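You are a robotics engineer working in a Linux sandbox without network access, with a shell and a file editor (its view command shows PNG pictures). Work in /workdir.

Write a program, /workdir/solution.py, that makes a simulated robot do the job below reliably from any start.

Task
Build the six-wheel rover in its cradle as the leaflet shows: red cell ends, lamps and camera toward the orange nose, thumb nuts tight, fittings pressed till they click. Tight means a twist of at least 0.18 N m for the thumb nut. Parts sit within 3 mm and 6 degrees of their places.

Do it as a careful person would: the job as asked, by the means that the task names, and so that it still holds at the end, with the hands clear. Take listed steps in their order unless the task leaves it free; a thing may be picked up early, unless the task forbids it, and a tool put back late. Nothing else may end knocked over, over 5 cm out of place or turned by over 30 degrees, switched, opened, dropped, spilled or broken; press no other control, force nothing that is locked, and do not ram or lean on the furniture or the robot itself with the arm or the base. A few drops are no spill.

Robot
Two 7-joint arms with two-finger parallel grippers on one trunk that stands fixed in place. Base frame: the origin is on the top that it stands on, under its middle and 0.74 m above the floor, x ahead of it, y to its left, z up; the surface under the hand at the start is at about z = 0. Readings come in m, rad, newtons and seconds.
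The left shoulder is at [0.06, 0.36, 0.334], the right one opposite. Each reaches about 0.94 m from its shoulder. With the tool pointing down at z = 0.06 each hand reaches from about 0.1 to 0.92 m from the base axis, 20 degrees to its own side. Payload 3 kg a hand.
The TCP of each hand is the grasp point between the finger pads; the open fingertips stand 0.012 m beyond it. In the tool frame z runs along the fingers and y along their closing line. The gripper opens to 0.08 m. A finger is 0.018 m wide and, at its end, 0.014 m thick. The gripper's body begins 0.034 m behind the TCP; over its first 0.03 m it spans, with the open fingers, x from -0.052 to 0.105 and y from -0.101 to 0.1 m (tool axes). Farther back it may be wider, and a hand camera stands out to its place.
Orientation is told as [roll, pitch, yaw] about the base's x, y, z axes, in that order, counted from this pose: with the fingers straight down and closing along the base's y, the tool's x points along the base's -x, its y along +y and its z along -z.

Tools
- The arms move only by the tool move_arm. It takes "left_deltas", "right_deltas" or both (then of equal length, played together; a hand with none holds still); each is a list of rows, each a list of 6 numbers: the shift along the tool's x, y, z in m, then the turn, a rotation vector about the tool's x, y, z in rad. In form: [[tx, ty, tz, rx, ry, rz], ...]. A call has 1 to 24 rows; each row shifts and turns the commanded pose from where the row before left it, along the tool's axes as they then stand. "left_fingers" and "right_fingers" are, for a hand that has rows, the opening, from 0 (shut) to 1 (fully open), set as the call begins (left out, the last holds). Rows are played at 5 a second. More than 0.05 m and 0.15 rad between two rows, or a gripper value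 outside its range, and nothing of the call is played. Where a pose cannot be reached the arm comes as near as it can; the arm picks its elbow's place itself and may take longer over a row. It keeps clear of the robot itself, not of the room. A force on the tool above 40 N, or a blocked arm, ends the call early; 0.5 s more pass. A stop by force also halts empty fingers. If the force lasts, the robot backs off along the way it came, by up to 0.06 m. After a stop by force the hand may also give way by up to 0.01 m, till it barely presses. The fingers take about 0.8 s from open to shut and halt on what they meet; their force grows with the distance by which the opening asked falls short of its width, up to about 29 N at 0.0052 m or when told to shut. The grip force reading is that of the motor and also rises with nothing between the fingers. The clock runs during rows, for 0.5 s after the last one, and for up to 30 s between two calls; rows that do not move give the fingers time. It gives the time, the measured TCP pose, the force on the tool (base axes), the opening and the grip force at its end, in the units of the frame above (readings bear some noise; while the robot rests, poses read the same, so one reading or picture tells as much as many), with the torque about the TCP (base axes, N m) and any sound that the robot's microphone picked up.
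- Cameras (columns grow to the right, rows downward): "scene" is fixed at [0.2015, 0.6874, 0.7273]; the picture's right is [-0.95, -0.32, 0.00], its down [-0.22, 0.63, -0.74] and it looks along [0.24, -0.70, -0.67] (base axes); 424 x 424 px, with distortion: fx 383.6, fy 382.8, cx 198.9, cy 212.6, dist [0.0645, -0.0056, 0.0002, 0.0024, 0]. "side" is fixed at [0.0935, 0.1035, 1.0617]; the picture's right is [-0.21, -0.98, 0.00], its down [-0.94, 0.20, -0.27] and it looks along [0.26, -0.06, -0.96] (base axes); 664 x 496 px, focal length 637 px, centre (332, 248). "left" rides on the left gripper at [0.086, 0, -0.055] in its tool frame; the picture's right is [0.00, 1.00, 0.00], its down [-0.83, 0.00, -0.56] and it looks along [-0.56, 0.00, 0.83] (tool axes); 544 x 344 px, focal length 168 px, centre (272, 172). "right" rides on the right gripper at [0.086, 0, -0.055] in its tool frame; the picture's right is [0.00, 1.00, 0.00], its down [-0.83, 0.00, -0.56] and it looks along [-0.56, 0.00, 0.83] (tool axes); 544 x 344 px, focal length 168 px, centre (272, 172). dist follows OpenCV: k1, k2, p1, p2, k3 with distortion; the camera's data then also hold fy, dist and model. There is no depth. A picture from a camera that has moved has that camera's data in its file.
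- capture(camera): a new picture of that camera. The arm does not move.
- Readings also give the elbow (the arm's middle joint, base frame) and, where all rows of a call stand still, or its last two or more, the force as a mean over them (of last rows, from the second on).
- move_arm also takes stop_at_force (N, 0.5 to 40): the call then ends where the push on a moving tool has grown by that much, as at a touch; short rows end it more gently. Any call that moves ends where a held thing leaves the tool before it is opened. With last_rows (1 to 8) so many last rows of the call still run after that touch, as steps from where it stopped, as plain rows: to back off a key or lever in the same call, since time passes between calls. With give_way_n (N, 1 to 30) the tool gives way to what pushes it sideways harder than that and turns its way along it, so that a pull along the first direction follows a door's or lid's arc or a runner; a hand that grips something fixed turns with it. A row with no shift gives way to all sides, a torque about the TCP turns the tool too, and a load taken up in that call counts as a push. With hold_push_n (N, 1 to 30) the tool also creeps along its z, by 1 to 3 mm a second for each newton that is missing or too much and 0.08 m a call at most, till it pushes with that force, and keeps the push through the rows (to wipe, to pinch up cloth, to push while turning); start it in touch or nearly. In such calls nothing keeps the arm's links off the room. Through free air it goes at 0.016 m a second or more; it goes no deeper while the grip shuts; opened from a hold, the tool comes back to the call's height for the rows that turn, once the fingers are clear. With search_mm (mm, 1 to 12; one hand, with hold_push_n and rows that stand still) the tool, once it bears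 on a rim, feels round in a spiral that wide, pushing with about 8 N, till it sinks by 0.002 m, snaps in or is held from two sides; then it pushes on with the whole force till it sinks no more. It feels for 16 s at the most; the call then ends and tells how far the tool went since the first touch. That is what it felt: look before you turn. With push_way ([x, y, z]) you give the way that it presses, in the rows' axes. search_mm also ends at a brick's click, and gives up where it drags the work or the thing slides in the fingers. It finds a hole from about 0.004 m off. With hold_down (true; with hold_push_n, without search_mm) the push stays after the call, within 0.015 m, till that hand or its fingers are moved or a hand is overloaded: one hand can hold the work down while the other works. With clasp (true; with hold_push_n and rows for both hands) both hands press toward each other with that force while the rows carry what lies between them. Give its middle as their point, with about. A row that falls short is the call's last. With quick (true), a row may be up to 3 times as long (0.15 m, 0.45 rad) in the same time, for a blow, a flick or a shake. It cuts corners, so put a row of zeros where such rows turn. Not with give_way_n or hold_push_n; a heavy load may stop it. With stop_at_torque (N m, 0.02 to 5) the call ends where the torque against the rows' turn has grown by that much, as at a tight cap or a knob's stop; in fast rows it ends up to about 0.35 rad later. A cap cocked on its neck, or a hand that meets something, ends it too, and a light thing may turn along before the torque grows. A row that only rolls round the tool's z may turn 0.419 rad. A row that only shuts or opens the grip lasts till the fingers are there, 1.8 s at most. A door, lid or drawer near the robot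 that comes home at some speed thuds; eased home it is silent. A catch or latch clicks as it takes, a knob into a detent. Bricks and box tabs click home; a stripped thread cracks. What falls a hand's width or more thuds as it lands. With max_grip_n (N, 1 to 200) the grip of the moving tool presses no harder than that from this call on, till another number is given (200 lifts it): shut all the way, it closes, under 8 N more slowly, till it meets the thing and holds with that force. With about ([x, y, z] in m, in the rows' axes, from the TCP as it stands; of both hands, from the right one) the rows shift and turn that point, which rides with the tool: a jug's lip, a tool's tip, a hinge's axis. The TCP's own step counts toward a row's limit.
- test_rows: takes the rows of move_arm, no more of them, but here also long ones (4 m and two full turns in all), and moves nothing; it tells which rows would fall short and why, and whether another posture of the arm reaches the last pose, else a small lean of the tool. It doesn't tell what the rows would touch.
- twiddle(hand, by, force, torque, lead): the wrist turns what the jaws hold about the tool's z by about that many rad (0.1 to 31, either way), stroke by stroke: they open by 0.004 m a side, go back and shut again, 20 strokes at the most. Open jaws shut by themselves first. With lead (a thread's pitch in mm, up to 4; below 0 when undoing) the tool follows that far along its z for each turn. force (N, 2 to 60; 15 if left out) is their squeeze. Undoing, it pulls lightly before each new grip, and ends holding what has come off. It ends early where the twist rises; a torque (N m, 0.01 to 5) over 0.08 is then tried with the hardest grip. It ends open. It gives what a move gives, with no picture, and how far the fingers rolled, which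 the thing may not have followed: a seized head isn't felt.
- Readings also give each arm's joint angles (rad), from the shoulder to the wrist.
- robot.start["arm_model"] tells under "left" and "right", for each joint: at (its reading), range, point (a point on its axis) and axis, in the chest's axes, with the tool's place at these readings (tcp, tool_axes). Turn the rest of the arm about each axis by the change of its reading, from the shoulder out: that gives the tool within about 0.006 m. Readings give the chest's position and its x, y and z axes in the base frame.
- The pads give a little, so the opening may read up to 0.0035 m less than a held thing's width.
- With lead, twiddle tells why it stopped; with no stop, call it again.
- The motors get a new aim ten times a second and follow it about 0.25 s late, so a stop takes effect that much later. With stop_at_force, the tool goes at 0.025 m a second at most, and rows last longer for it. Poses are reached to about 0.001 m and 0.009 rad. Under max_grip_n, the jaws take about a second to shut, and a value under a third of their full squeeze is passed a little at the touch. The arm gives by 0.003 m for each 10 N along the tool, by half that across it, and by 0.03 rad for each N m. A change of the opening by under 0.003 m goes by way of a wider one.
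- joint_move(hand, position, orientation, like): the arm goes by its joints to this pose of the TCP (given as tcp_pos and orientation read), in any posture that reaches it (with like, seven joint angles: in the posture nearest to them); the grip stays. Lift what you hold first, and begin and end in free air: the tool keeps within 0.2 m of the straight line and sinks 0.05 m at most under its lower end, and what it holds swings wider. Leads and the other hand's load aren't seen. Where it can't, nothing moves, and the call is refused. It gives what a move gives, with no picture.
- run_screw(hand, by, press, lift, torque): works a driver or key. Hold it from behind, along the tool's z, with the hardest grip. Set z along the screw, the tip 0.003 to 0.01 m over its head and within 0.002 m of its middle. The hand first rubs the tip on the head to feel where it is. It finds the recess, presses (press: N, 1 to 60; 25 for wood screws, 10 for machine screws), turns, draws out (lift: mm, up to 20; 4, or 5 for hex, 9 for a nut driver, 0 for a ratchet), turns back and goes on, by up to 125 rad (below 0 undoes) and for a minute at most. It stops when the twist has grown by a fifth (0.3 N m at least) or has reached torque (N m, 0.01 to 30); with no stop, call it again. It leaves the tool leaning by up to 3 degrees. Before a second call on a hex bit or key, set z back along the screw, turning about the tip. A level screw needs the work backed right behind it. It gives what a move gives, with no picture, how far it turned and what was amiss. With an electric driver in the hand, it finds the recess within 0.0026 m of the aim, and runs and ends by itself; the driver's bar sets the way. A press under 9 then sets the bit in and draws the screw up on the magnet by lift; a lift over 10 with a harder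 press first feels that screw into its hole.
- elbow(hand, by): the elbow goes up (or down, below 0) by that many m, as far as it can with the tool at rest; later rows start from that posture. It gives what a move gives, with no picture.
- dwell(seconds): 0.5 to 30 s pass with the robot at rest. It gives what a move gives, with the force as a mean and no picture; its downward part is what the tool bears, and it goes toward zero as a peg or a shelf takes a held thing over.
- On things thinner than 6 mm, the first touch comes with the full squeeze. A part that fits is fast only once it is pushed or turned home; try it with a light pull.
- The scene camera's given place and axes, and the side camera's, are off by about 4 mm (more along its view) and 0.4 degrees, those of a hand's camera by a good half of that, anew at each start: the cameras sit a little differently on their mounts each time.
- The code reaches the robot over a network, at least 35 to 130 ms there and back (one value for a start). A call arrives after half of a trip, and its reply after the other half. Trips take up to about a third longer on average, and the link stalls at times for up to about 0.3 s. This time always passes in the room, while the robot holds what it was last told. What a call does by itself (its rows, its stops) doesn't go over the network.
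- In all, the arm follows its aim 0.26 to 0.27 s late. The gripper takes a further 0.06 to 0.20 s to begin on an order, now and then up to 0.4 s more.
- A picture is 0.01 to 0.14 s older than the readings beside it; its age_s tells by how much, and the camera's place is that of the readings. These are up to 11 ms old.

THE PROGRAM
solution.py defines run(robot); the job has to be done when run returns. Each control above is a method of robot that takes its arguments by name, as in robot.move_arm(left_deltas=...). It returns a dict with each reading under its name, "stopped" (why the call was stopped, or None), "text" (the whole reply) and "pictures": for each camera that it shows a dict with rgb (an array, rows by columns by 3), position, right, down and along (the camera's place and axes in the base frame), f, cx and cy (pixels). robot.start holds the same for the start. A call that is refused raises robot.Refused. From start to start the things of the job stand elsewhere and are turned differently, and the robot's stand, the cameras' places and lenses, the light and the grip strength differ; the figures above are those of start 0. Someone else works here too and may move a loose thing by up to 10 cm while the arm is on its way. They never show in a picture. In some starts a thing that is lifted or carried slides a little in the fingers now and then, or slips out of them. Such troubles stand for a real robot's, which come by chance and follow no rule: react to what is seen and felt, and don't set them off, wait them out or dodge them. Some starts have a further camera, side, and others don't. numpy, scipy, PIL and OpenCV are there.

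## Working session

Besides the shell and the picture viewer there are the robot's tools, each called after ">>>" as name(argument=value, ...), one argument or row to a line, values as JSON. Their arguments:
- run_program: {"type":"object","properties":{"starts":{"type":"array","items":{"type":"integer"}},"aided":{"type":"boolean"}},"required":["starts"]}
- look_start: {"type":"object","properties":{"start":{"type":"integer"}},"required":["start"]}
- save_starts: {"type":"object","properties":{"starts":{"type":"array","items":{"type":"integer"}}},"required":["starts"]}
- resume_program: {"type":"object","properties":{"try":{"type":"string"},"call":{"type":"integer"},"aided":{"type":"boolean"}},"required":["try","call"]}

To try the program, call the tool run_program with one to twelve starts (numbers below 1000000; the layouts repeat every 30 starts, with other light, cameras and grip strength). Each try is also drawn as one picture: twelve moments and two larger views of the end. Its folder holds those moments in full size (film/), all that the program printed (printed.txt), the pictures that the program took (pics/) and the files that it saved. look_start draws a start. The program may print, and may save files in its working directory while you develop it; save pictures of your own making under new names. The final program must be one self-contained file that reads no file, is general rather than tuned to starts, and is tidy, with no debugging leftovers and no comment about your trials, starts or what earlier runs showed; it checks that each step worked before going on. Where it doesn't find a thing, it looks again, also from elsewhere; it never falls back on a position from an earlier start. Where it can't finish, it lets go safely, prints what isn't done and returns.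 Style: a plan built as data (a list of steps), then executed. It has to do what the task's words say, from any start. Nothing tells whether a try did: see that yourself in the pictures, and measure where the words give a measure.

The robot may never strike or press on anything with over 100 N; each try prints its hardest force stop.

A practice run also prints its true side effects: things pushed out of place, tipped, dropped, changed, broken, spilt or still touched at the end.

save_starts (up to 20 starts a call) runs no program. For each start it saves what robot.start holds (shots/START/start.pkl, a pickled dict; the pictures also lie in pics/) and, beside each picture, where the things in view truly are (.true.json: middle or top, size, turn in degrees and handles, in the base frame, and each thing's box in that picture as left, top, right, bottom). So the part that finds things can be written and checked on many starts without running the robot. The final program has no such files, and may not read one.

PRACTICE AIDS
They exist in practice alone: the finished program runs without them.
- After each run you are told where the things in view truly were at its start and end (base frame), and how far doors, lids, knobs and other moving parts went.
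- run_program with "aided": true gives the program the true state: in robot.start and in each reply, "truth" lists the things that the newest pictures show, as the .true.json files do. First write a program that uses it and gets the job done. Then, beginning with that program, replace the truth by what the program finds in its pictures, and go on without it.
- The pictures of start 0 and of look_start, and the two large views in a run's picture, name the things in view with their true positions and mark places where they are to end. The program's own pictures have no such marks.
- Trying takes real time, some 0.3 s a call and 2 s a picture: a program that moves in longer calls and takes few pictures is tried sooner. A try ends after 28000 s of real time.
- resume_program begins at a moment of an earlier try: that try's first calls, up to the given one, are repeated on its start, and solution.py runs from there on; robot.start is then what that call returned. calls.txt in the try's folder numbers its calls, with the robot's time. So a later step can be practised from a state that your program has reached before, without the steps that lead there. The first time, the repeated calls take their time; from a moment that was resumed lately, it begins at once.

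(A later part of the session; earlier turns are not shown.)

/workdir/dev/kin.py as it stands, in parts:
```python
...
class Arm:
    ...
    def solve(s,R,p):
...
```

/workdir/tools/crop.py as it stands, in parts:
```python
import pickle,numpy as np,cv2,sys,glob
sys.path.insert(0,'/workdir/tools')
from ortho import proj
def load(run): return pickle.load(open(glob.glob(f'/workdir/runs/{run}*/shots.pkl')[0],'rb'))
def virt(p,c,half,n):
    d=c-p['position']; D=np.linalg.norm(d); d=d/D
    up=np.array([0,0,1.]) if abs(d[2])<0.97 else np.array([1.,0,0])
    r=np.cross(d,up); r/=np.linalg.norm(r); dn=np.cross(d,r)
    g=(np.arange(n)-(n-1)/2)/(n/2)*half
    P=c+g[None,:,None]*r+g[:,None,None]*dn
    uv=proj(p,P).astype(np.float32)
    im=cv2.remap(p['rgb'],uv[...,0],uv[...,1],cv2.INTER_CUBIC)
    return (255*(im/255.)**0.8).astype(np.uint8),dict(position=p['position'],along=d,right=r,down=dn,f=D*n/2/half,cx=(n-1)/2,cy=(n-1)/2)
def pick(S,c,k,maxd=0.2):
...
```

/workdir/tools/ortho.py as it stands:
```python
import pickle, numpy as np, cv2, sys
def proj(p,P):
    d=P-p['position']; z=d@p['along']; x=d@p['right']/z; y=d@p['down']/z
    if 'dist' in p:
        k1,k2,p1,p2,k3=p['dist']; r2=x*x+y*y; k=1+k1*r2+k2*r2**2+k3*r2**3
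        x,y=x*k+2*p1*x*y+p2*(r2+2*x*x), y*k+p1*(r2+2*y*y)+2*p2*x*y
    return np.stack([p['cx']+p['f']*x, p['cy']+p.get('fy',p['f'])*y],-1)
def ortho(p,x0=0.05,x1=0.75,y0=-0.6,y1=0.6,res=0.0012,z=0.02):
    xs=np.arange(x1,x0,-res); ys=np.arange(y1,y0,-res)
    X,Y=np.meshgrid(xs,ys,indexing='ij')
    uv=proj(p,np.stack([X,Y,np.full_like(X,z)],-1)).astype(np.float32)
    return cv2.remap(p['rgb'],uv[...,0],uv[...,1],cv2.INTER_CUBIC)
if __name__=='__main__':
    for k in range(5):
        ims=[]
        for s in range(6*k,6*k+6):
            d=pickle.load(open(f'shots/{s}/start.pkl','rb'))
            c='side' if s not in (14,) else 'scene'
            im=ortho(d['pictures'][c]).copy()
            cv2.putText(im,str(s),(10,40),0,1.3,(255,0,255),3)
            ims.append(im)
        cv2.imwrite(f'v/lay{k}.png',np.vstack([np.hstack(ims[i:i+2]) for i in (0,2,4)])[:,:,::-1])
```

```bash
cd /workdir; mkdir -p src; cat > src/s1_geometry.py <<'E'
import itertools
from dataclasses import dataclass, field

import cv2
import numpy as np
from scipy import ndimage
from scipy.spatial import cKDTree
from scipy.spatial.transform import Rotation

# ======================================================================================
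# Geometry.  Lengths are in mm, angles in rad, poses are 4 x 4 matrices.
# ======================================================================================

X, Y, Z = np.eye(3)
DEG = np.pi / 180
TOOL_DOWN = np.diag([-1.0, 1.0, -1.0])


def unit(v):
    v = np.asarray(v, float)
    return v / np.maximum(np.linalg.norm(v, axis=-1, keepdims=True), 1e-12)


def rot(rotvec):
    return Rotation.from_rotvec(rotvec).as_matrix()


def rotvec(matrix):
    return Rotation.from_matrix(matrix).as_rotvec()


def pose(p=(0, 0, 0), r=np.eye(3)):
    p, r = np.asarray(p, float), np.asarray(r, float)
    out = np.zeros(np.broadcast_shapes(p.shape[:-1], r.shape[:-2]) + (4, 4))
    out[..., :3, :3], out[..., :3, 3], out[..., 3, 3] = r, p, 1
    return out


def inv(t):
    r = np.swapaxes(t[..., :3, :3], -1, -2)
    return pose(-(r @ t[..., :3, 3:])[..., 0], r)


def apply(t, points):
    return points @ np.swapaxes(t[..., :3, :3], -1, -2) + (t[:3, 3] if t.ndim == 2 else t[..., None, :3, 3])


def shifted(t, by):
    return pose(by) @ t


def twist(x):
    """The small motion given by a shift x[:3] and a rotation vector x[3:]."""
    return pose(x[..., :3], rot(x[..., 3:]))


def untwist(t):
    return np.concatenate([t[..., :3, 3], rotvec(t[..., :3, :3])], -1)


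def gap(a, b):
    """Distance and angle between two poses."""
    x = untwist(inv(a) @ b)
    return np.linalg.norm(x[..., :3], axis=-1), np.linalg.norm(x[..., 3:], axis=-1)


def between(a, b, fractions):
    """Poses on the straight way from a to b."""
    f = np.asarray(fractions, float)[:, None]
    turn = rotvec(a[:3, :3].T @ b[:3, :3])
    return pose(a[:3, 3] + f * (b[:3, 3] - a[:3, 3]), a[:3, :3] @ rot(f * turn))


def frame(z, y_hint):
    """Axes whose z is as given and whose y is as near to the hint as it can be."""
    z = unit(z)
    x = unit(np.cross(y_hint, z))
    return np.stack([x, np.cross(z, x), z], -1)


def sphere_points(n):
    k = np.arange(n) + 0.5
    z, a = 1 - 2 * k / n, k * np.pi * (3 - 5 ** 0.5)
    return np.stack([np.sqrt(1 - z * z) * np.cos(a), np.sqrt(1 - z * z) * np.sin(a), z], -1)


def ring(angles):
    return np.stack([np.cos(angles), np.sin(angles), np.zeros_like(angles)], -1)


@dataclass
class Solid:
    """A box (size: half edges) or a cone about its z (size: lower radius, upper radius, half length)."""
    colour: str
    place: np.ndarray
    size: np.ndarray
    is_round: bool = False
    sharp: bool = True      # its outline is exact enough to measure by

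    def planes(self):
        a, b, h = self.size
        if self.is_round:
            n = ring(np.arange(16) * np.pi / 8) + Z * (a - b) / (2 * h)
            d = np.r_[h, h, (a + b) / 2 / np.linalg.norm(n, axis=1)]
            n = np.r_[[Z, -Z], unit(n)]
        else:
            n, d = np.tile([Z, -Z, X, -X, Y, -Y], (3, 1)), np.tile([h, h, a, a, b, b], 3)
        n = n @ self.place[:3, :3].T
        return n, d + n @ self.place[:3, 3]

    def outline(self, eye, step):
        """Points and tangents on its edges, and on the contour seen from eye."""
        a, b, h = self.size
        lines, points, tangents = [], [], []
        if self.is_round:
            for r, z in ((a, -h), (b, h)):
                angles = np.linspace(0, 2 * np.pi, max(8, round(2 * np.pi * r / step)), endpoint=False)
                points.append(r * ring(angles) + z * Z)
                tangents.append(ring(angles + np.pi / 2))
            e = apply(inv(self.place), eye)
            cos = ((a + b) / 2 + (b - a) / (2 * h) * e[2]) / max(np.hypot(e[0], e[1]), 1e-6)
            for u in ring(np.arctan2(e[1], e[0]) + np.array([-1, 1]) * np.arccos(np.clip(cos, -1, 1))):
                lines.append((a * u - h * Z, b * u + h * Z))
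        else:
            corners = np.array(list(itertools.product((-a, a), (-b, b), (-h, h))))
            lines = [(corners[i], corners[i | bit]) for i in range(8) for bit in (1, 2, 4) if not i & bit]
        for p, q in lines:
            length = np.linalg.norm(q - p)
            n = int(np.clip(round(length / step), length > 1.3, 40))
            points.append(p + (np.arange(n)[:, None] + 0.5) / max(n, 1) * (q - p))
            tangents.append(np.tile(unit(q - p), (n, 1)))
        return apply(self.place, np.concatenate(points)), np.concatenate(tangents) @ self.place[:3, :3].T

    def surface(self, step):
        """Points on its faces with their normals and areas."""
        a, b, h = self.size
        out = []

        def cells(half):
            n = max(1, round(2 * half / step))
            return (np.arange(n) + 0.5) / n * 2 * half - half

        if self.is_round:
            slant = np.hypot(h, (a - b) / 2)
            for f in cells(slant) / slant:
                r = (a + b) / 2 + (b - a) / 2 * f
                n = max(6, round(2 * np.pi * r / step))
                u = ring(np.arange(n) * 2 * np.pi / n + 7 * f)
                out.append((r * u + f * h * Z, unit(u + Z * (a - b) / (2 * h)),
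                            np.full(n, 4 * np.pi * r * slant / n / len(cells(slant)))))
            for r, side in ((a, -1), (b, 1)):
                n = max(1, round(np.pi * r * r / step ** 2))
                k = np.arange(n)
                disc = ring(k * 2.39996) * (r * np.sqrt((k + 0.5 * (n > 1)) / n))[:, None]
                out.append((disc + side * h * Z, np.tile(side * Z, (n, 1)), np.full(n, np.pi * r * r / n)))
        else:
            for axis, side in itertools.product(range(3), (-1, 1)):
                spans = [[side * s] if i == axis else cells(s) for i, s in enumerate(self.size)]
                grid = np.array(list(itertools.product(*spans)))
                area = 4 * np.prod(self.size) / self.size[axis] / len(grid)
                out.append((grid, np.tile(side * np.eye(3)[axis], (len(grid), 1)), np.full(len(grid), area)))
        p, n, area = (np.concatenate(column) for column in zip(*out))
        return apply(self.place, p), n @ self.place[:3, :3].T, area


def box(colour, xs, ys, zs, sharp=True):
    """A box between the given bounds; a single number stands for minus to plus that much."""
    bounds = np.array([np.sort(b) if np.ndim(b) else (-b, b) for b in (xs, ys, zs)], float)
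    return Solid(colour, pose(bounds.mean(1)), np.diff(bounds)[:, 0] / 2, False, sharp)


def rod(colour, radius, span, at=(0, 0), axis=2, sharp=True):
    """A cylinder, or with two radii a cone, along an axis; at gives its two other coordinates."""
    axes = np.roll(np.eye(3), 2 - axis, axis=1)
    size = np.r_[np.broadcast_to(radius, 2), (span[1] - span[0]) / 2]
    return Solid(colour, pose(np.insert(np.array(at, float), axis, np.mean(span)), axes), size, True, sharp)


def moved(solids, t):
    return [Solid(s.colour, t @ s.place, s.size, s.is_round, s.sharp) for s in solids]


class Shape:
    """A rigid thing made of solids."""

    def __init__(self, solids):
        self.solids = solids
        self.normals, self.offsets = (np.array(c, np.float32) for c in zip(*(s.planes() for s in solids)))
        self.centres = np.array([s.place[:3, 3] for s in solids])
        self.radii = np.array([np.hypot(max(s.size[:2]), s.size[2]) * 1.03 if s.is_round
                               else np.linalg.norm(s.size) for s in solids])
        self.cache = {}

    def cast(self, origins, rays):
        """First hit of each unit ray: its distance (inf if none), the solid (-1) and the normal there."""
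        origins = np.broadcast_to(origins, rays.shape)
        along = rays @ self.centres.T - (origins * rays).sum(1)[:, None]
        apart = ((origins ** 2).sum(1)[:, None] - 2 * origins @ self.centres.T + (self.centres ** 2).sum(1))
        ray, solid = np.nonzero((apart - along ** 2 < self.radii ** 2) & (along > -self.radii))
        normals = self.normals[solid]
        slope = np.einsum('nkj,nj->nk', normals, rays[ray].astype(np.float32))
        room = self.offsets[solid] - np.einsum('nkj,nj->nk', normals, origins[ray].astype(np.float32))
        t = room / np.where(np.abs(slope) < 1e-7, np.float32(1e-7), slope)
        entering = slope <= -1e-7
        entries = np.where(entering, t, -np.inf)
        face, entry = entries.argmax(1), entries.max(1)
        hit = np.nonzero((entry > 0) & (entry < np.where(entering, np.inf, t).min(1)))[0]
        hit = hit[np.argsort(-entry[hit])]
        depth, index, normal = np.full(len(rays), np.inf), np.full(len(rays), -1), np.zeros(rays.shape)
        depth[ray[hit]], index[ray[hit]], normal[ray[hit]] = entry[hit], solid[hit], normals[hit, face[hit]]
        return depth, index, normal

    def depth_inside(self, points):
        """How deep each point lies in the shape; below 0 outside."""
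        return np.max([(d - points @ n.T).min(1) for n, d in zip(self.normals, self.offsets)], 0)

    def outline(self, eye, step):
        parts = [(*s.outline(eye, step), i) for i, s in enumerate(self.solids) if s.sharp]
        return (np.concatenate([p for p, _, _ in parts]), np.concatenate([t for _, t, _ in parts]),
                np.concatenate([np.full(len(p), i) for p, _, i in parts]))

    def surface(self, step):
        """Outer surface samples: points, normals, areas and the solids they lie on."""
        if ('surface', step) not in self.cache:
            parts = [s.surface(step) for s in self.solids]
            owner = np.concatenate([np.full(len(p[0]), i) for i, p in enumerate(parts)])
            p, n, area = (np.concatenate(column) for column in zip(*parts))
            outer = self.depth_inside(p + 0.05 * n) < 0
            self.cache['surface', step] = p[outer], n[outer], area[outer], owner[outer]
        return self.cache['surface', step]

    def cloud(self, step):
        """Points that cover its faces and edges, for keeping clear of it."""
        if ('cloud', step) not in self.cache:
            edges = np.concatenate([s.outline(1e3 * X, step)[0] for s in self.solids])
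            points = np.r_[edges[self.depth_inside(edges) < 0.2], self.surface(step * 1.5)[0]]
            self.cache['cloud', step] = points
        return self.cache['cloud', step]
E
cat > dev/mfit.py <<'E'
"""dimension fitting on recorded pictures (development only)"""
import sys; sys.path[:0]=['/workdir/src','/workdir/tools']
from s1_geometry import *
import s1_geometry as G
import crop, pickle
def campose(p):
    return pose(np.array(p['position'])*1000,Rotation.from_matrix(np.stack([p['right'],p['down'],p['along']],1)).as_matrix())
F,CX,CY=167.6,271.5,171.5
def pix(C,P):
    q=apply(inv(C),P); z=np.maximum(q[...,2:],1e-3); return q[...,:2]/z*F+[CX,CY],q[...,2]
def rays(C,uv): return unit(np.c_[(uv-[CX,CY])/F,np.ones(len(uv))])@C[:3,:3].T
def gripmask(uv,opening=80):
    u=np.abs(uv[:,0]-272); v=uv[:,1]
    return (u<266)&(v>4)&(v<312)&~((v>218)&(u>56)&(u<105+np.maximum(v-235,0)*1.0)&(u>56+(v-270)*1.0))
def visible(shape,C,step,mask=gripmask,off=1.5):
    eye=C[:3,3]; P,T,own=shape.outline(eye,step)
    uv,z=pix(C,P); k=np.nonzero((z>20)&mask(uv))[0]
    if not len(k): return k,None,None
    t=unit(pix(C,P[k]+0.1*T[k])[0]-uv[k]); n=np.c_[-t[:,1],t[:,0]]
    D=np.linalg.norm(P[k]-eye,axis=1)
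    d0,_,_=shape.cast(eye,unit(P[k]-eye))
    ok=d0>D-0.8
    k,n,D=k[ok],n[ok],D[ok]
    da,ia,na=shape.cast(eye,rays(C,uv[k]+off*n)); db,ib,nb=shape.cast(eye,rays(C,uv[k]-off*n))
    d2,i2,n2=shape.cast(eye,rays(C,uv[k]+2.5*n)); d3,i3,n3=shape.cast(eye,rays(C,uv[k]-2.5*n))
    col=np.array([s.colour for s in shape.solids]+['none'])
    diff=(col[ia]!=col[ib]); shade=((na*nb).sum(1)<0.5)
    ok=((ia==own[k])|(ib==own[k]))&(diff|shade)&(col[i2]==col[ia])&(col[i3]==col[ib])
    return k[ok],n[ok],diff[ok]
def search(img,uv,n,R,thr=5):
    s=np.arange(-R-1.5,R+1.6,0.5); t=np.c_[n[:,1],-n[:,0]]
    prof=0
    for tau in (-0.8,0,0.8):
        g=(uv[:,None]+s[None,:,None]*n[:,None]+tau*t[:,None]).astype(np.float32)
        prof=prof+cv2.remap(img,g[...,0],g[...,1],cv2.INTER_CUBIC)/3
    m=np.linalg.norm(prof[:,4:]-prof[:,:-4],axis=2); s=s[2:-2]
    pk=(m[:,1:-1]>m[:,2:])&(m[:,1:-1]>=m[:,:-2])
    sc=pk*m[:,1:-1]**0.7*np.exp(-0.5*(s[1:-1]/(0.6*R))**2)
    j=sc.argmax(1)+1; i=np.arange(len(j)); a,b,c=m[i,j-1],m[i,j],m[i,j+1]
    return s[j]+0.25*(a-c)/np.minimum(a-2*b+c,-1e-6),(sc.max(1)>0)*np.clip((b-thr)/25,0,1)
class Frozen:
    """keeps the sample counts of one outline call for the perturbed ones"""
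    def __init__(s): s.log=[]; s.i=None
    def __call__(s,x):
        if s.i is None: s.log.append(round(x)); return s.log[-1]
        s.i+=1; return s.log[s.i-1]
def fit(build,par,free,inst,S,corr,Rs=(3,2,2,1.5,1.5),step=3,fitcam=False,prior=2.0,show=True,dof=None):
    """inst: list of dict(T, views, [mask]); par: dict; corr: dict cam->4x4"""
    cams=list(corr); np_=len(free); ni=len(inst); N=np_+6*ni+6*len(cams); p0=np.array([par[k] for k in free],float)
    for R in Rs:
        shape=Shape(build(par)); pert=[build({**par,k:par[k]+0.01}) for k in free]
        chg=[[j for j,(a,b) in enumerate(zip(shape.solids,q)) if a.sharp and not(np.allclose(a.place,b.place,atol=1e-9,rtol=0) and np.allclose(a.size,b.size,atol=1e-9,rtol=0))] for q in pert]
        H=np.zeros((N,N)); g=np.zeros(N); res=[]
        for ii,I in enumerate(inst):
            for v in I['views']:
                sh=S[v]; C=campose(sh['pic'])@corr[sh['cam']]; T=I['T'] if 'Tv' not in I else I['Tv'][v]@I['T']; Cl=inv(T)@C; eye=Cl[:3,3]
                k,n,diff=visible(shape,Cl,step,sh.get('mask',gripmask))
                if len(k)<3: continue
                P,_,own=shape.outline(eye,step); uv,z=pix(Cl,P[k])
                img=sh.setdefault('f32',sh['pic']['rgb'].astype(np.float32))
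                e,w=search(img,uv,n,R); w=w*np.where(diff,1,0.5)/(1+(e/(0.3*R))**2)**2
                q=apply(inv(Cl),P[k]); gq=np.c_[n*F/z[:,None],-(n*q[:,:2]).sum(1)*F/z**2]; gl=gq@Cl[:3,:3].T
                J=np.zeros((len(k),N))
                for a in range(np_):
                    dP=np.zeros_like(P)
                    for j in chg[a]:
                        fz=Frozen(); G.round=fz; A=shape.solids[j].outline(eye,step)[0]; fz.i=0; B=pert[a][j].outline(eye,step)[0]; del G.round
                        if len(A)==len(B): dP[own==j]=(B-A)/0.01
                    J[:,a]=(gl*dP[k]).sum(1)
                J[:,np_+6*ii:np_+6*ii+6]=np.c_[gl,np.cross(P[k],gl)]
                if fitcam: c=np_+6*ni+6*cams.index(sh['cam']); J[:,c:c+6]=-np.c_[gq,np.cross(q,gq)]
                H+=J.T@(J*w[:,None])/0.25; g+=J.T@(w*e)/0.25; res.append(np.c_[e,w])
        d=np.r_[np.full(np_,1/prior**2),np.concatenate([I.get('stiff',[.01,.01,.01,10,10,10]) for I in inst]),np.tile([.01,.01,.01,100,100,100],len(cams))]
        g[:np_]-=(np.array([par[k] for k in free])-p0)/prior**2
        x=np.linalg.solve(H+np.diag(d),g); sd=np.sqrt(np.diag(np.linalg.inv(H+np.diag(d))))
        for a,k in enumerate(free): par[k]+=x[a]
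        for ii,I in enumerate(inst): I['T']=I['T']@twist(x[np_+6*ii:np_+6*ii+6])
        for a,c in enumerate(cams): corr[c]=corr[c]@twist(x[np_+6*ni+6*a:][:6])
        res=np.concatenate(res)
    if show:
        print('rms %.2f n %d good %.2f'%(np.sqrt((res[:,0]**2*res[:,1]).sum()/res[:,1].sum()),len(res),((np.abs(res[:,0])<0.7)&(res[:,1]>0)).mean()))
        print(' '.join(f'{k}={par[k]:.2f}'+(f'(±{sd[a]:.1f})' if sd[a]>0.15 else '') for a,k in enumerate(free)))
        for I in inst: print('  T',I['T'][:3,3].round(1),(Rotation.from_matrix(I['T'][:3,:3]).as_euler('xyz')/DEG).round(2))
        if fitcam:
            for c in cams: x=untwist(corr[c]); print('  ',c,x[:3].round(2),(x[3:]/DEG).round(3))
def overlay(S,corr,shape,T,v,centre,half,n=300,step=1.0):
    sh=S[v]; C=campose(sh['pic'])@corr[sh['cam']]
    p=dict(sh['pic'],position=C[:3,3]/1000,right=C[:3,0],down=C[:3,1],along=C[:3,2],cx=CX,cy=CY)
    im,cam=crop.virt(p,apply(T,np.array(centre,float))/1000,half/1000,n)
    Cl=inv(T)@C; eye=Cl[:3,3]; P,_,_=shape.outline(eye,step)
    P=P[shape.cast(eye,unit(P-eye))[0]>np.linalg.norm(P-eye,axis=1)-0.8]
    uv=np.round(crop.proj(cam,apply(T,P)/1000)).astype(int); uv=uv[(uv>=0).all(1)&(uv<n).all(1)]
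    im[uv[:,1],uv[:,0]]=(255,255,0)
    cv2.putText(im,str(v),(3,14),0,0.5,(255,0,255),1)
    return im
def near(S,c,maxd=260):
    out=[]
    for i,s in enumerate(S):
        C=campose(s['pic']); uv,z=pix(C,np.array([c],float))
        if z[0]>30 and gripmask(uv)[0] and np.linalg.norm(C[:3,3]-c)<maxd: out.append(i)
    return out
def save(rows,name='a'):
    W=max(sum(i.shape[1] for i in r) for r in rows)
    cv2.imwrite(f'/workdir/v/{name}.png',np.vstack([np.pad(np.hstack(r),((0,0),(0,W-sum(i.shape[1] for i in r)),(0,0))) for r in rows])[:,:,::-1])
class D(dict):
    __getattr__=dict.__getitem__
E
cat > dev/fit_chassis.py <<'E'
from mfit import *
S=crop.load('007')+crop.load('005')[8:14]
def chassis(p):
    p=D(p); s=[box('teal',p.px,p.py,(p.pb,p.pt))]
    for x in (-p.wx,0,p.wx):
        for dx in (-p.wd,p.wd):
            for y,c in ((p.wy,'blue'),(-p.wy,'yellow')):
                s+=[rod(c,p.pr,(p.pt,p.ph),(x+dx,y)),rod(c,(p.pr,p.pr2),(p.ph,p.ph2),(x+dx,y))]
    for e,c in ((1,'orange'),(-1,'teal')):
        s+=[rod('teal',p.cr,(p.pt,p.ch),(e*p.sx,0)),rod('steel',p.sr,(p.ch,p.sh),(e*p.sx,0)),rod('steel',(p.sr,p.sr2),(p.sh,p.sh2),(e*p.sx,0))]
        s+=[box(c,(e*p.n0,e*p.n1),p.ny,(p.nb,p.nt))]
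        for f in (1,-1):
            s+=[box('teal',(e*(p.ox-p.ow),e*(p.ox+p.ow)),(f*(p.oy-p.ow),f*(p.oy+p.ow)),(p.pt,p.ot))]
            s+=[rod(c,p.pr,(p.nt,p.nt+p.ph-p.pt),(e*p.npx,f*p.npy)),rod(c,(p.pr,p.pr2),(p.nt+p.ph-p.pt,p.nt+p.ph2-p.pt),(e*p.npx,f*p.npy))]
        for x in (p.k1,p.k2):
            s+=[box('black',(e*x-p.kw,e*x+p.kw),p.ky,(p.pt,p.kb))]+[box('black',(e*x-p.kw,e*x+p.kw),(f*p.ki,f*p.ky),(p.pt,p.kt)) for f in (1,-1)]
    for x,c in ((p.t2,'red'),(-p.t1,'red'),(p.t1,'teal'),(-p.t2,'teal')):
        s+=[box(c,(x-p.tw,x+p.tw),p.ty,(p.pt,p.tt))]
    s+=[box('wood',(p.c0,p.c1),(p.c2,p.c3),(10,p.ct))]
    return s
par=dict(px=106,py=50,pb=26,pt=30,wx=70,wd=9,wy=36,pr=3,pr2=1.2,ph=37,ph2=40,cr=7,ch=58,sx=97,sr=3,sr2=1.5,sh=74,sh2=76,n0=106,n1=142,ny=25,nb=26,nt=42,ox=96,oy=38,ow=4,ot=58,npx=130,npy=14,k1=18,k2=64,kw=2.5,ky=13,ki=9.5,kb=33,kt=40,t1=5.7,t2=76,tw=1,ty=6,tt=45,c0=-140,c1=140,c2=-47,c3=47,ct=26)
corr={'left':pose(),'right':pose()}
inst=[dict(T=pose((351.5,-4,0),rot(-Z*90*DEG)),views=near(S,np.array([352,0,30]),250))]
print(inst[0]['views'])
fit(chassis,par,[],inst,S,corr,Rs=(6,6,4,4,3,3),fitcam=True)
fit(chassis,par,[k for k in par if k not in('pt','pb','nb')],inst,S,corr,Rs=(3,3,2,2,1.5,1.5),fitcam=True,step=2.5)
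pickle.dump((par,inst,corr),open('/workdir/dev/chassis.pkl','wb'))
sh=Shape(chassis(par)); T=inst[0]['T']
save([[overlay(S,corr,sh,T,v,(x,0,40),75,600) for v,x in r] for r in (((25,70),(62,0),(58,-70)),((27,70),(26,-70),(65,0)))])
E
cd dev; time python3 fit_chassis.py
```

```text
[8, 9, 18, 19, 20, 21, 24, 25, 26, 27, 28, 29, 30, 31, 46, 47, 52, 53, 54, 56, 57, 58, 59, 61, 62, 63, 64, 65, 66]
rms 0.54 n 25856 good 0.46

  T [350.5  -2.7   1.6] [-2.800e-01  5.000e-02 -9.001e+01]
   left [0.25 0.38 1.26] [0.199 0.041 0.093]
   right [ 0.77 -0.25 -1.25] [0.162 0.114 0.055]
rms 0.28 n 30110 good 0.60
px=104.69 py=49.92 wx=70.07 wd=8.99 wy=36.05 pr=2.69 pr2=1.82 ph=35.55 ph2=38.87 cr=7.02 ch=57.18 sx=96.19 sr=2.94 sr2=1.86 sh=72.07(±0.2) sh2=74.45 n0=104.73 n1=140.16 ny=24.70 nt=42.03 ox=96.03 oy=37.96 ow=3.64 ot=56.69 npx=128.82 npy=13.96 k1=18.12 k2=63.18 kw=2.52 ky=12.22 ki=9.54 kb=31.96 kt=38.76 t1=5.54 t2=74.83 tw=0.32 ty=5.87 tt=44.85 c0=-139.78 c1=139.60 c2=-47.78 c3=47.64 ct=25.01
  T [350.1  -1.9   2.3] [-1.2e-01  4.0e-02 -9.0e+01]
   left [ 0.6  -0.13  1.57] [0.189 0.11  0.114]
   right [ 1.55 -1.02 -0.96] [0.127 0.12  0.067]
real	0m39.385s
user	0m55.620s
sys	0m1.227s
```

View /workdir/v/a.png

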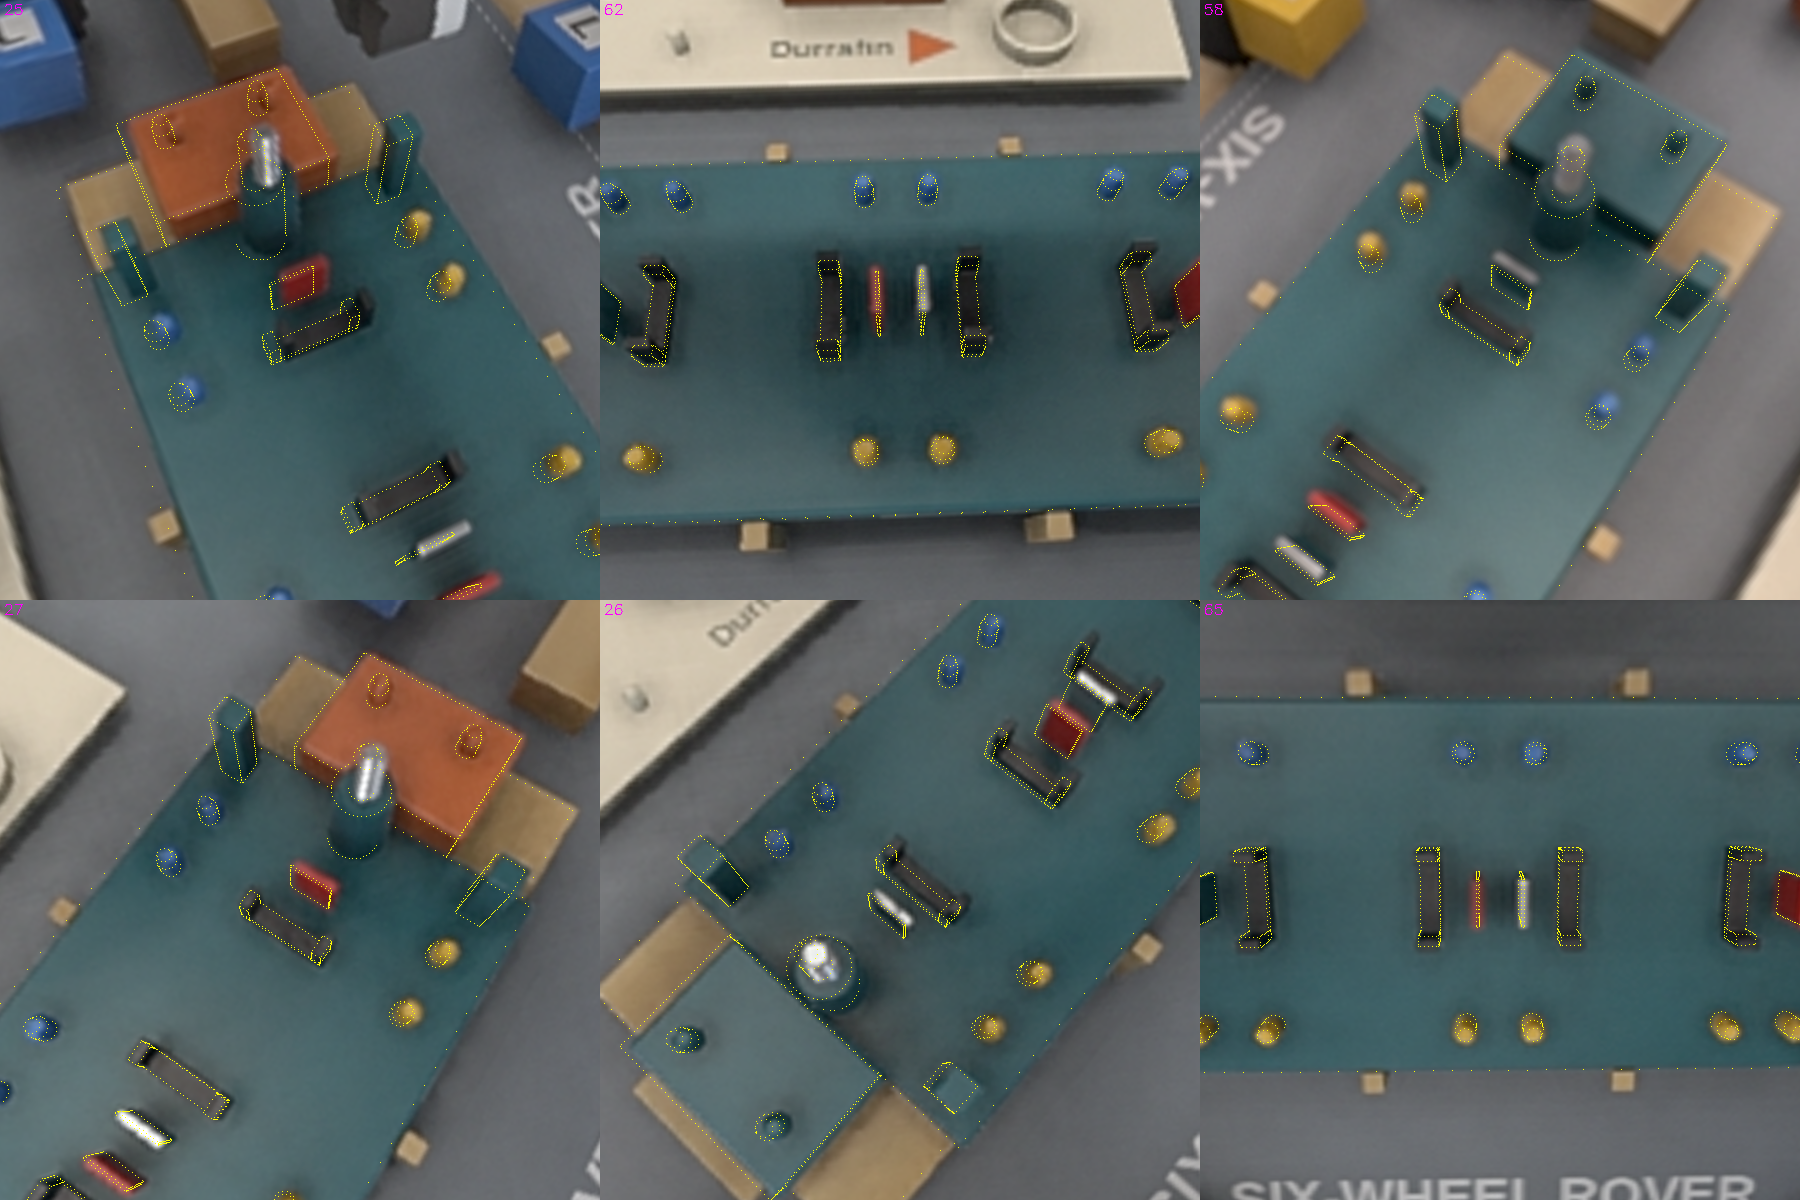

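```bash
cd /workdir/dev; python3 - <<'E'
s=open('fit_chassis.py').read()
a=s.index("print(inst[0]['views'])"); b=s.index("pickle.dump")
s=s[:a]+"""allv=inst[0]['views']
inst[0]['views']=[24,25,26,27,28,29,30,31,56,57,58,59,52,53,62]
fit(chassis,par,[],inst,S,corr,Rs=(8,8,8,6,6,6,4,4,3,3),fitcam=True,step=5)
inst[0]['views']=allv
fit(chassis,par,[k for k in par if k not in('pt','pb','nb')],inst,S,corr,Rs=(3,3,2,2,1.5,1.5),fitcam=True,step=2.5)
for v in allv:
    i2=[dict(T=inst[0]['T'].copy(),views=[v],stiff=[.01,.01,.01,1e7,1e7,1e7])]
    fit(chassis,par,[],i2,S,corr,Rs=(3,2,2),step=4,show=False)
    print(v,(i2[0]['T'][:3,3]-inst[0]['T'][:3,3]).round(1),end=' ')
"""+s[b:]
open('fit_chassis.py','w').write(s)
E
export OMP_NUM_THREADS=1 OPENBLAS_NUM_THREADS=1; time python3 fit_chassis.py
```

```text
rms 0.50 n 9526 good 0.55

  T [348.8  -1.1   2. ] [ -0.1    0.26 -89.98]
   left [ 1.11 -1.44  0.78] [0.196 0.181 0.139]
   right [ 2.83 -1.84 -1.86] [ 0.159  0.095 -0.023]
rms 0.26 n 29605 good 0.74
px=104.52 py=49.77 wx=70.00 wd=8.99 wy=36.10 pr=2.65 pr2=1.92 ph=35.92 ph2=38.78 cr=7.01 ch=57.22 sx=95.98 sr=2.97 sr2=2.09 sh=71.92(±0.2) sh2=73.99 n0=104.79 n1=140.18 ny=24.79 nt=41.73 ox=95.93 oy=37.97 ow=3.64 ot=56.52 npx=128.84 npy=14.03 k1=18.04 k2=62.92 kw=2.59 ky=12.28 ki=9.44 kb=32.71 kt=38.65 t1=5.57 t2=74.66 tw=0.29 ty=5.89 tt=44.73 c0=-139.81 c1=139.67 c2=-47.84 c3=47.70 ct=24.71
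  T [348.8  -0.6   2.4] [-1.100e-01  5.000e-02 -9.001e+01]
   left [ 1.3  -1.37  1.45] [0.187 0.186 0.177]
   right [ 3.   -2.45 -1.14] [0.075 0.078 0.056]
8 [-0.1  0.2 -0. ] 9 [-0.1 -0.1 -0.4] 18 [ 0.1  0.1 -0.2] 19 [-0.   0.3 -0. ] 20 [-0.1  0.2 -0.3] 21 [ 0.3  0.1 -1.1] 24 [-0.2 -0.1 -0.2] 25 [-0.3  0.2  0.3] 26 [-0.2  0.1 -0.1] 27 [ 0.  -0.   0.1] 28 [0.1 0.3 0.1] 29 [0.  0.3 0. ] 30 [ 0.1  0.3 -0.1] 31 [-0.1  0.4  0.2] 46 [ 0.1 -0.1 -0. ] 47 [-0.2 -0.2 -0.2] 52 [-0.  -0.4 -0.2] 53 [-0.  -0.3 -0.1] 54 [ 0.  -0.3 -0.3] 56 [ 0.5 -0.3 -0.1] 57 [ 0.4 -0.4 -0.2] 58 [ 0.1 -0.   0.2] 59 [ 0.2 -0.1  0.3] 61 [-0.   0.2  0.3] 62 [-0.1  0.1 -0. ] 63 [-0.2  0.3  0.2] 64 [ 0.1 -0.   0. ] 65 [ 0.   0.1 -0.1] 66 [-0.   0.1 -0.2] 
real	0m36.826s
user	0m36.168s
sys	0m0.591s
```

```bash
cd /workdir/dev; export OMP_NUM_THREADS=1 OPENBLAS_NUM_THREADS=1; python3 - <<'E'
s=open('mfit.py').read()
s=s.replace("H=np.zeros((N,N)); g=np.zeros(N); res=[]","Js=[]; res=[]")
s=s.replace("w=w*np.where(diff,1,0.5)/(1+(e/(0.3*R))**2)**2","w=w*np.where(diff,1,0.5)")
s=s.replace("H+=J.T@(J*w[:,None])/0.25; g+=J.T@(w*e)/0.25; res.append(np.c_[e,w])","Js.append(J); res.append(np.c_[e,w])")
s=s.replace("""        g[:np_]-=(np.array([par[k] for k in free])-p0)/prior**2
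        x=np.linalg.solve(H+np.diag(d),g); sd""","""        J=np.concatenate(Js); res=np.concatenate(res); e,w0=res.T.copy(); x=np.zeros(N)
        for sc in (0.8,0.6,0.4,0.3,0.3,0.3):
            w=w0/(1+((e-J@x)/(sc*R))**2)**2; H=J.T@(J*w[:,None])/0.25; g=J.T@(w*e)/0.25
            g[:np_]-=(np.array([par[k] for k in free])-p0)/prior**2
            x=np.linalg.solve(H+np.diag(d),g)
        res[:,1]=w; sd""")
s=s.replace("        res=np.concatenate(res)\n    if show","    if show")
open('mfit.py','w').write(s)
s=open('fit_chassis.py').read()
a=s.index("for v in allv:"); b=s.index("pickle.dump")
s=s[:a]+s[b:]
s=s.replace("""    s+=[box('wood',(p.c0,p.c1),(p.c2,p.c3),(10,p.ct))]""","""    s+=[box('wood',(p.c0,p.c1),(p.c2,p.c3),(p.mt,p.ct))]
    s+=[box('wood',(e*p.qx-p.qw,e*p.qx+p.qw),(f*p.qy-p.qw,f*p.qy+p.qw),(p.mt,p.qt)) for e in(1,-1) for f in (1,-1)]""").replace("ct=26)","ct=25,mt=8,qx=35,qy=53.5,qw=3,qt=31)").replace("'pt','pb','nb'","'pt','pb','nb','mt'")
open('fit_chassis.py','w').write(s)
E
python3 fit_chassis.py
cat > fit_parts.py <<'E'
from mfit import *
import sys
S=crop.load('007')+crop.load('005')[8:14]
_,_,corr=pickle.load(open('chassis.pkl','rb'))
def peg(c,x,y,z,r=2.75): return [rod(c,r,(z,z+6),(x,y)),rod(c,(r,1.8),(z+6,z+9),(x,y))]
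def wheel(p):
    p=D(p)
    return [box('blue',p.bx,p.by,(0,p.bh)),rod('black',p.R,(p.t0,p.t1),(0,p.az),1),rod('mint',p.hr,(p.t1,p.t1+p.ht),(0,p.az),1),box('white',p.lx,(p.ly0,p.ly1),(p.bh,p.bh+0.1))]
def cam(p):
    p=D(p); return [box('teal',p.x,p.y,(0,p.h))]+[rod('cream',p.r,(p.x,p.l),(f*p.ly,p.lz),0) for f in (1,-1)]
def bumper(p):
    p=D(p); return [box('black',p.x,p.y,(0,p.h)),box('red',p.rx,p.ry,(p.h,p.rh))]
def mast(p):
    p=D(p); return [box('cream',p.bx,p.by,(0,p.bh)),box('cream',p.cx,p.cy,(p.bh,p.ch)),box('cream',p.tx,p.ty,(p.ch,p.th))]+[s for e in (1,-1) for s in peg('cream',e*p.px,0,p.th,p.pr)]
def whip(p):
    p=D(p); return [rod('black',p.r,(0,p.h)),rod('black',p.r2,(p.h,p.h2)),rod('red',p.r3,(p.h2,p.h3))]
def nut(p):
    p=D(p); return [rod('orange',p.r,(0,p.h)),rod('black',p.r2,(p.h,p.h+.05))]
def cell(p):
    p=D(p); return [rod('green',p.r,(-p.l,p.m),(0,0),0),rod('red',p.r2,(p.m,p.l),(0,0),0)]
def can(p):
    p=D(p); return [rod('grey',p.r,(0,p.h)),rod('red',p.r2,(p.h,p.h2))]
def solar(p):
    p=D(p); return [box('black',p.bx,p.by,(0,p.bh)),box('white',p.x,p.y,(p.bh,p.h))]
def deck(p):
    p=D(p); s=[box('cream',p.x,p.y,(0,p.h)),box('orange',(p.hx0,p.hx1),(p.hy0,p.hy1),(p.h,p.hh)),rod('cream',p.rr,(p.h,p.rh),(p.rx,p.ry)),rod('black',p.ri,(p.rh,p.rh+.05),(p.rx,p.ry))]
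    s+=[rod('black',p.or_,(p.h,p.h+.05),(e*p.ox,0)) for e in (1,-1)]
    return s+peg('orange',p.s0,p.sy,p.hh)+peg('orange',p.s1,p.sy,p.hh)+peg('cream',p.m0,p.my,p.h,p.mr)+peg('cream',p.m1,p.my,p.h,p.mr)+peg('cream',p.dx,p.dy,p.h)+peg('cream',p.wx,p.wy,p.h)
def T(x,y,z,yaw,off=(0,0,0),rx=0,ry=0): return pose((x,y,z),rot(Z*yaw*DEG)@rot(X*rx*DEG)@rot(Y*ry*DEG))@pose(-np.array(off))
flat=[.01,.01,100,1e7,1e7,10]
J=dict(
 wheel=(wheel,dict(bx=17,by=13,bh=26,R=28.5,t0=15,t1=35,az=13,hr=17,ht=0.8,lx=9,ly0=-7,ly1=7),[T(399,-195,39,-178,(0,11.5,13),ry=9),T(218,-118,29,89,(0,11.5,13),ry=9),T(313,275,39,90,(0,11.5,13)),T(226,115,29,96,(0,11.5,13),ry=-9)],45,None),
 cam=(cam,dict(x=12,y=21,h=22,r=7.5,l=16,ly=10,lz=11),[T(378,-336,10,92)],30,flat),
 bumper=(bumper,dict(x=9,y=28,h=15.5,rx=6.5,ry=25,rh=16),[T(276,180,10,-60)],35,flat),
 mast=(mast,dict(bx=12,by=9,bh=11,cx=5,cy=5,ch=77,tx=12,ty=9,th=81,px=6,pr=2.5),[T(500,-180,10,-90)],55,flat),
 whip=(whip,dict(r=7,h=20,r2=1.5,h2=70,r3=3.5,h3=77),[T(500,220,10,-90)],50,flat),
 nut=(nut,dict(r=12.5,h=14,r2=3.3),[T(471,340,10,0),T(375,229,10,0)],20,flat),
 cell=(cell,dict(r=9,r2=9.1,l=32,m=20),[T(388,318,19,149),T(170,270,9,127)],40,None),
 can=(can,dict(r=11,h=27,r2=12.5,h2=33),[T(509,-293,10,0)],28,flat),
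 deck=(deck,dict(x=112,y=47,h=3,hx0=-28,hx1=28,hy0=-13,hy1=13,hh=26,rr=14.5,ri=12.5,rh=10,rx=60,ry=-27,or_=4,ox=96,s0=-14,s1=14,sy=0,m0=55,m1=67,my=27,mr=2.5,dx=-63,dy=27,wx=-63,wy=-27),[T(487,9,18,-90)],110,flat))
rows=[]
for n in sys.argv[1:]:
    b,par,Ts,half,st=J[n]; print('##',n)
    inst=[dict(T=t,views=near(S,t[:3,3],300),**({'stiff':st} if st else {})) for t in Ts]
    if n=='cell':
        for I in inst: I['stiff']=[.01,.01,.01,1e7,10,10]
    fit(b,par,[],inst,S,corr,Rs=(4,3,2),show=False,step=2 if n!='deck' else 4)
    fit(b,par,list(par),inst,S,corr,Rs=(4,3,3,2,2,1.5,1.5),step=1.5 if n!='deck' else 3)
    sh=Shape(b(par)); I=inst[0]; c=sh.surface(3)[0]; c=(c.min(0)+c.max(0))/2
    rows.append([overlay(S,corr,sh,I['T'],v,c,half,300,half/25) for v in crop.pick(S,apply(I['T'],c)/1000,5,0.27)])
save(rows)
E
python3 fit_parts.py wheel cam bumper mast whip deck
```

```text
rms 0.49 n 9998 good 0.57

  T [348.6  -0.6   2.1] [-8.000e-02 -4.000e-02 -9.004e+01]
   left [ 1.79 -1.81  0.96] [0.105 0.018 0.224]
   right [ 3.39 -2.99 -1.69] [-0.045 -0.029  0.023]
rms 0.25 n 33927 good 0.77
px=104.57 py=49.81 wx=69.86 wd=8.98 wy=36.17 pr=2.21 pr2=1.96 ph=38.69 ph2=38.85 cr=7.01 ch=57.42 sx=95.90 sr=3.05 sr2=2.22 sh=70.65(±0.2) sh2=73.99 n0=104.47 n1=139.70 ny=24.66 nt=42.19 ox=95.95 oy=37.99 ow=3.63 ot=56.59 npx=128.05 npy=14.14 k1=18.03 k2=61.99 kw=2.63 ky=12.19 ki=9.44 kb=35.01 kt=38.06 t1=5.62 t2=74.21 tw=-0.00 ty=5.97 tt=44.77 c0=-139.78 c1=139.73 c2=-47.89 c3=47.79 ct=24.78 qx=35.07 qy=53.46 qw=2.77 qt=29.82
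  T [348.7  -0.5   2.3] [ -0.12  -0.   -90.  ]
   left [ 1.67 -1.41  1.63] [0.194 0.124 0.194]
   right [ 3.14 -2.69 -1.13] [0.045 0.05  0.055]
## wheel
rms 0.23 n 22676 good 0.80
bx=16.85 by=12.82 bh=23.66 R=28.02 t0=17.40 t1=34.67 az=11.01 hr=17.82 ht=2.40 lx=9.23 ly0=-7.05 ly1=7.42
  T [ 398.9 -183.7   24.3] [   0.57    8.85 -178.  ]
  T [ 228.4 -116.9   14.4] [ 0.69 -9.26 89.01]
  T [323.7 274.1  24.9] [ 0.79  0.35 89.78]
  T [236.2 113.2  14.5] [ 0.99  9.08 96.64]
## cam
rms 0.20 n 2301 good 0.88
x=11.80 y=20.77 h=20.99 r=7.29 l=15.98 ly=10.45 lz=11.76
  T [ 376.6 -336.6    7.5] [1.000e-02 7.000e-02 9.156e+01]
## bumper
rms 0.22 n 3318 good 0.84
x=8.65 y=27.60 h=15.60 rx=6.23 ry=25.47 rh=15.72
  T [274.7 179.3   7.8] [-2.000e-02 -1.000e-02 -6.047e+01]
## mast
rms 0.22 n 4149 good 0.82
bx=11.91 by=8.91 bh=10.98 cx=5.54 cy=5.77 ch=78.31 tx=10.96 ty=7.95 th=80.91 px=5.96 pr=2.39
  T [ 498.5 -180.4    7.7] [-1.100e-01 -8.000e-02 -8.927e+01]
## whip
rms 0.24 n 1636 good 0.74
r=8.72 h=17.88 r2=1.76 h2=70.68(±0.2) r3=3.52 h3=75.25
  T [494.  221.3   8.3] [-9.e-02  1.e-02 -9.e+01]
## deck
rms 0.18 n 12785 good 0.91
x=112.20 y=47.09 h=0.04 hx0=-29.20 hx1=29.55 hy0=-11.20 hy1=11.62 hh=21.36 rr=14.28 ri=12.11 rh=7.14 rx=59.92 ry=-26.94 or_=3.00 ox=95.95 s0=-13.78 s1=14.21 sy=0.34 m0=56.16 m1=68.09 my=28.09 mr=2.32 dx=-63.47 dy=26.86 wx=-63.82 wy=-29.92
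  T [485.5   8.5  19.8] [-4.000e-02 -2.000e-02 -9.032e+01]
```

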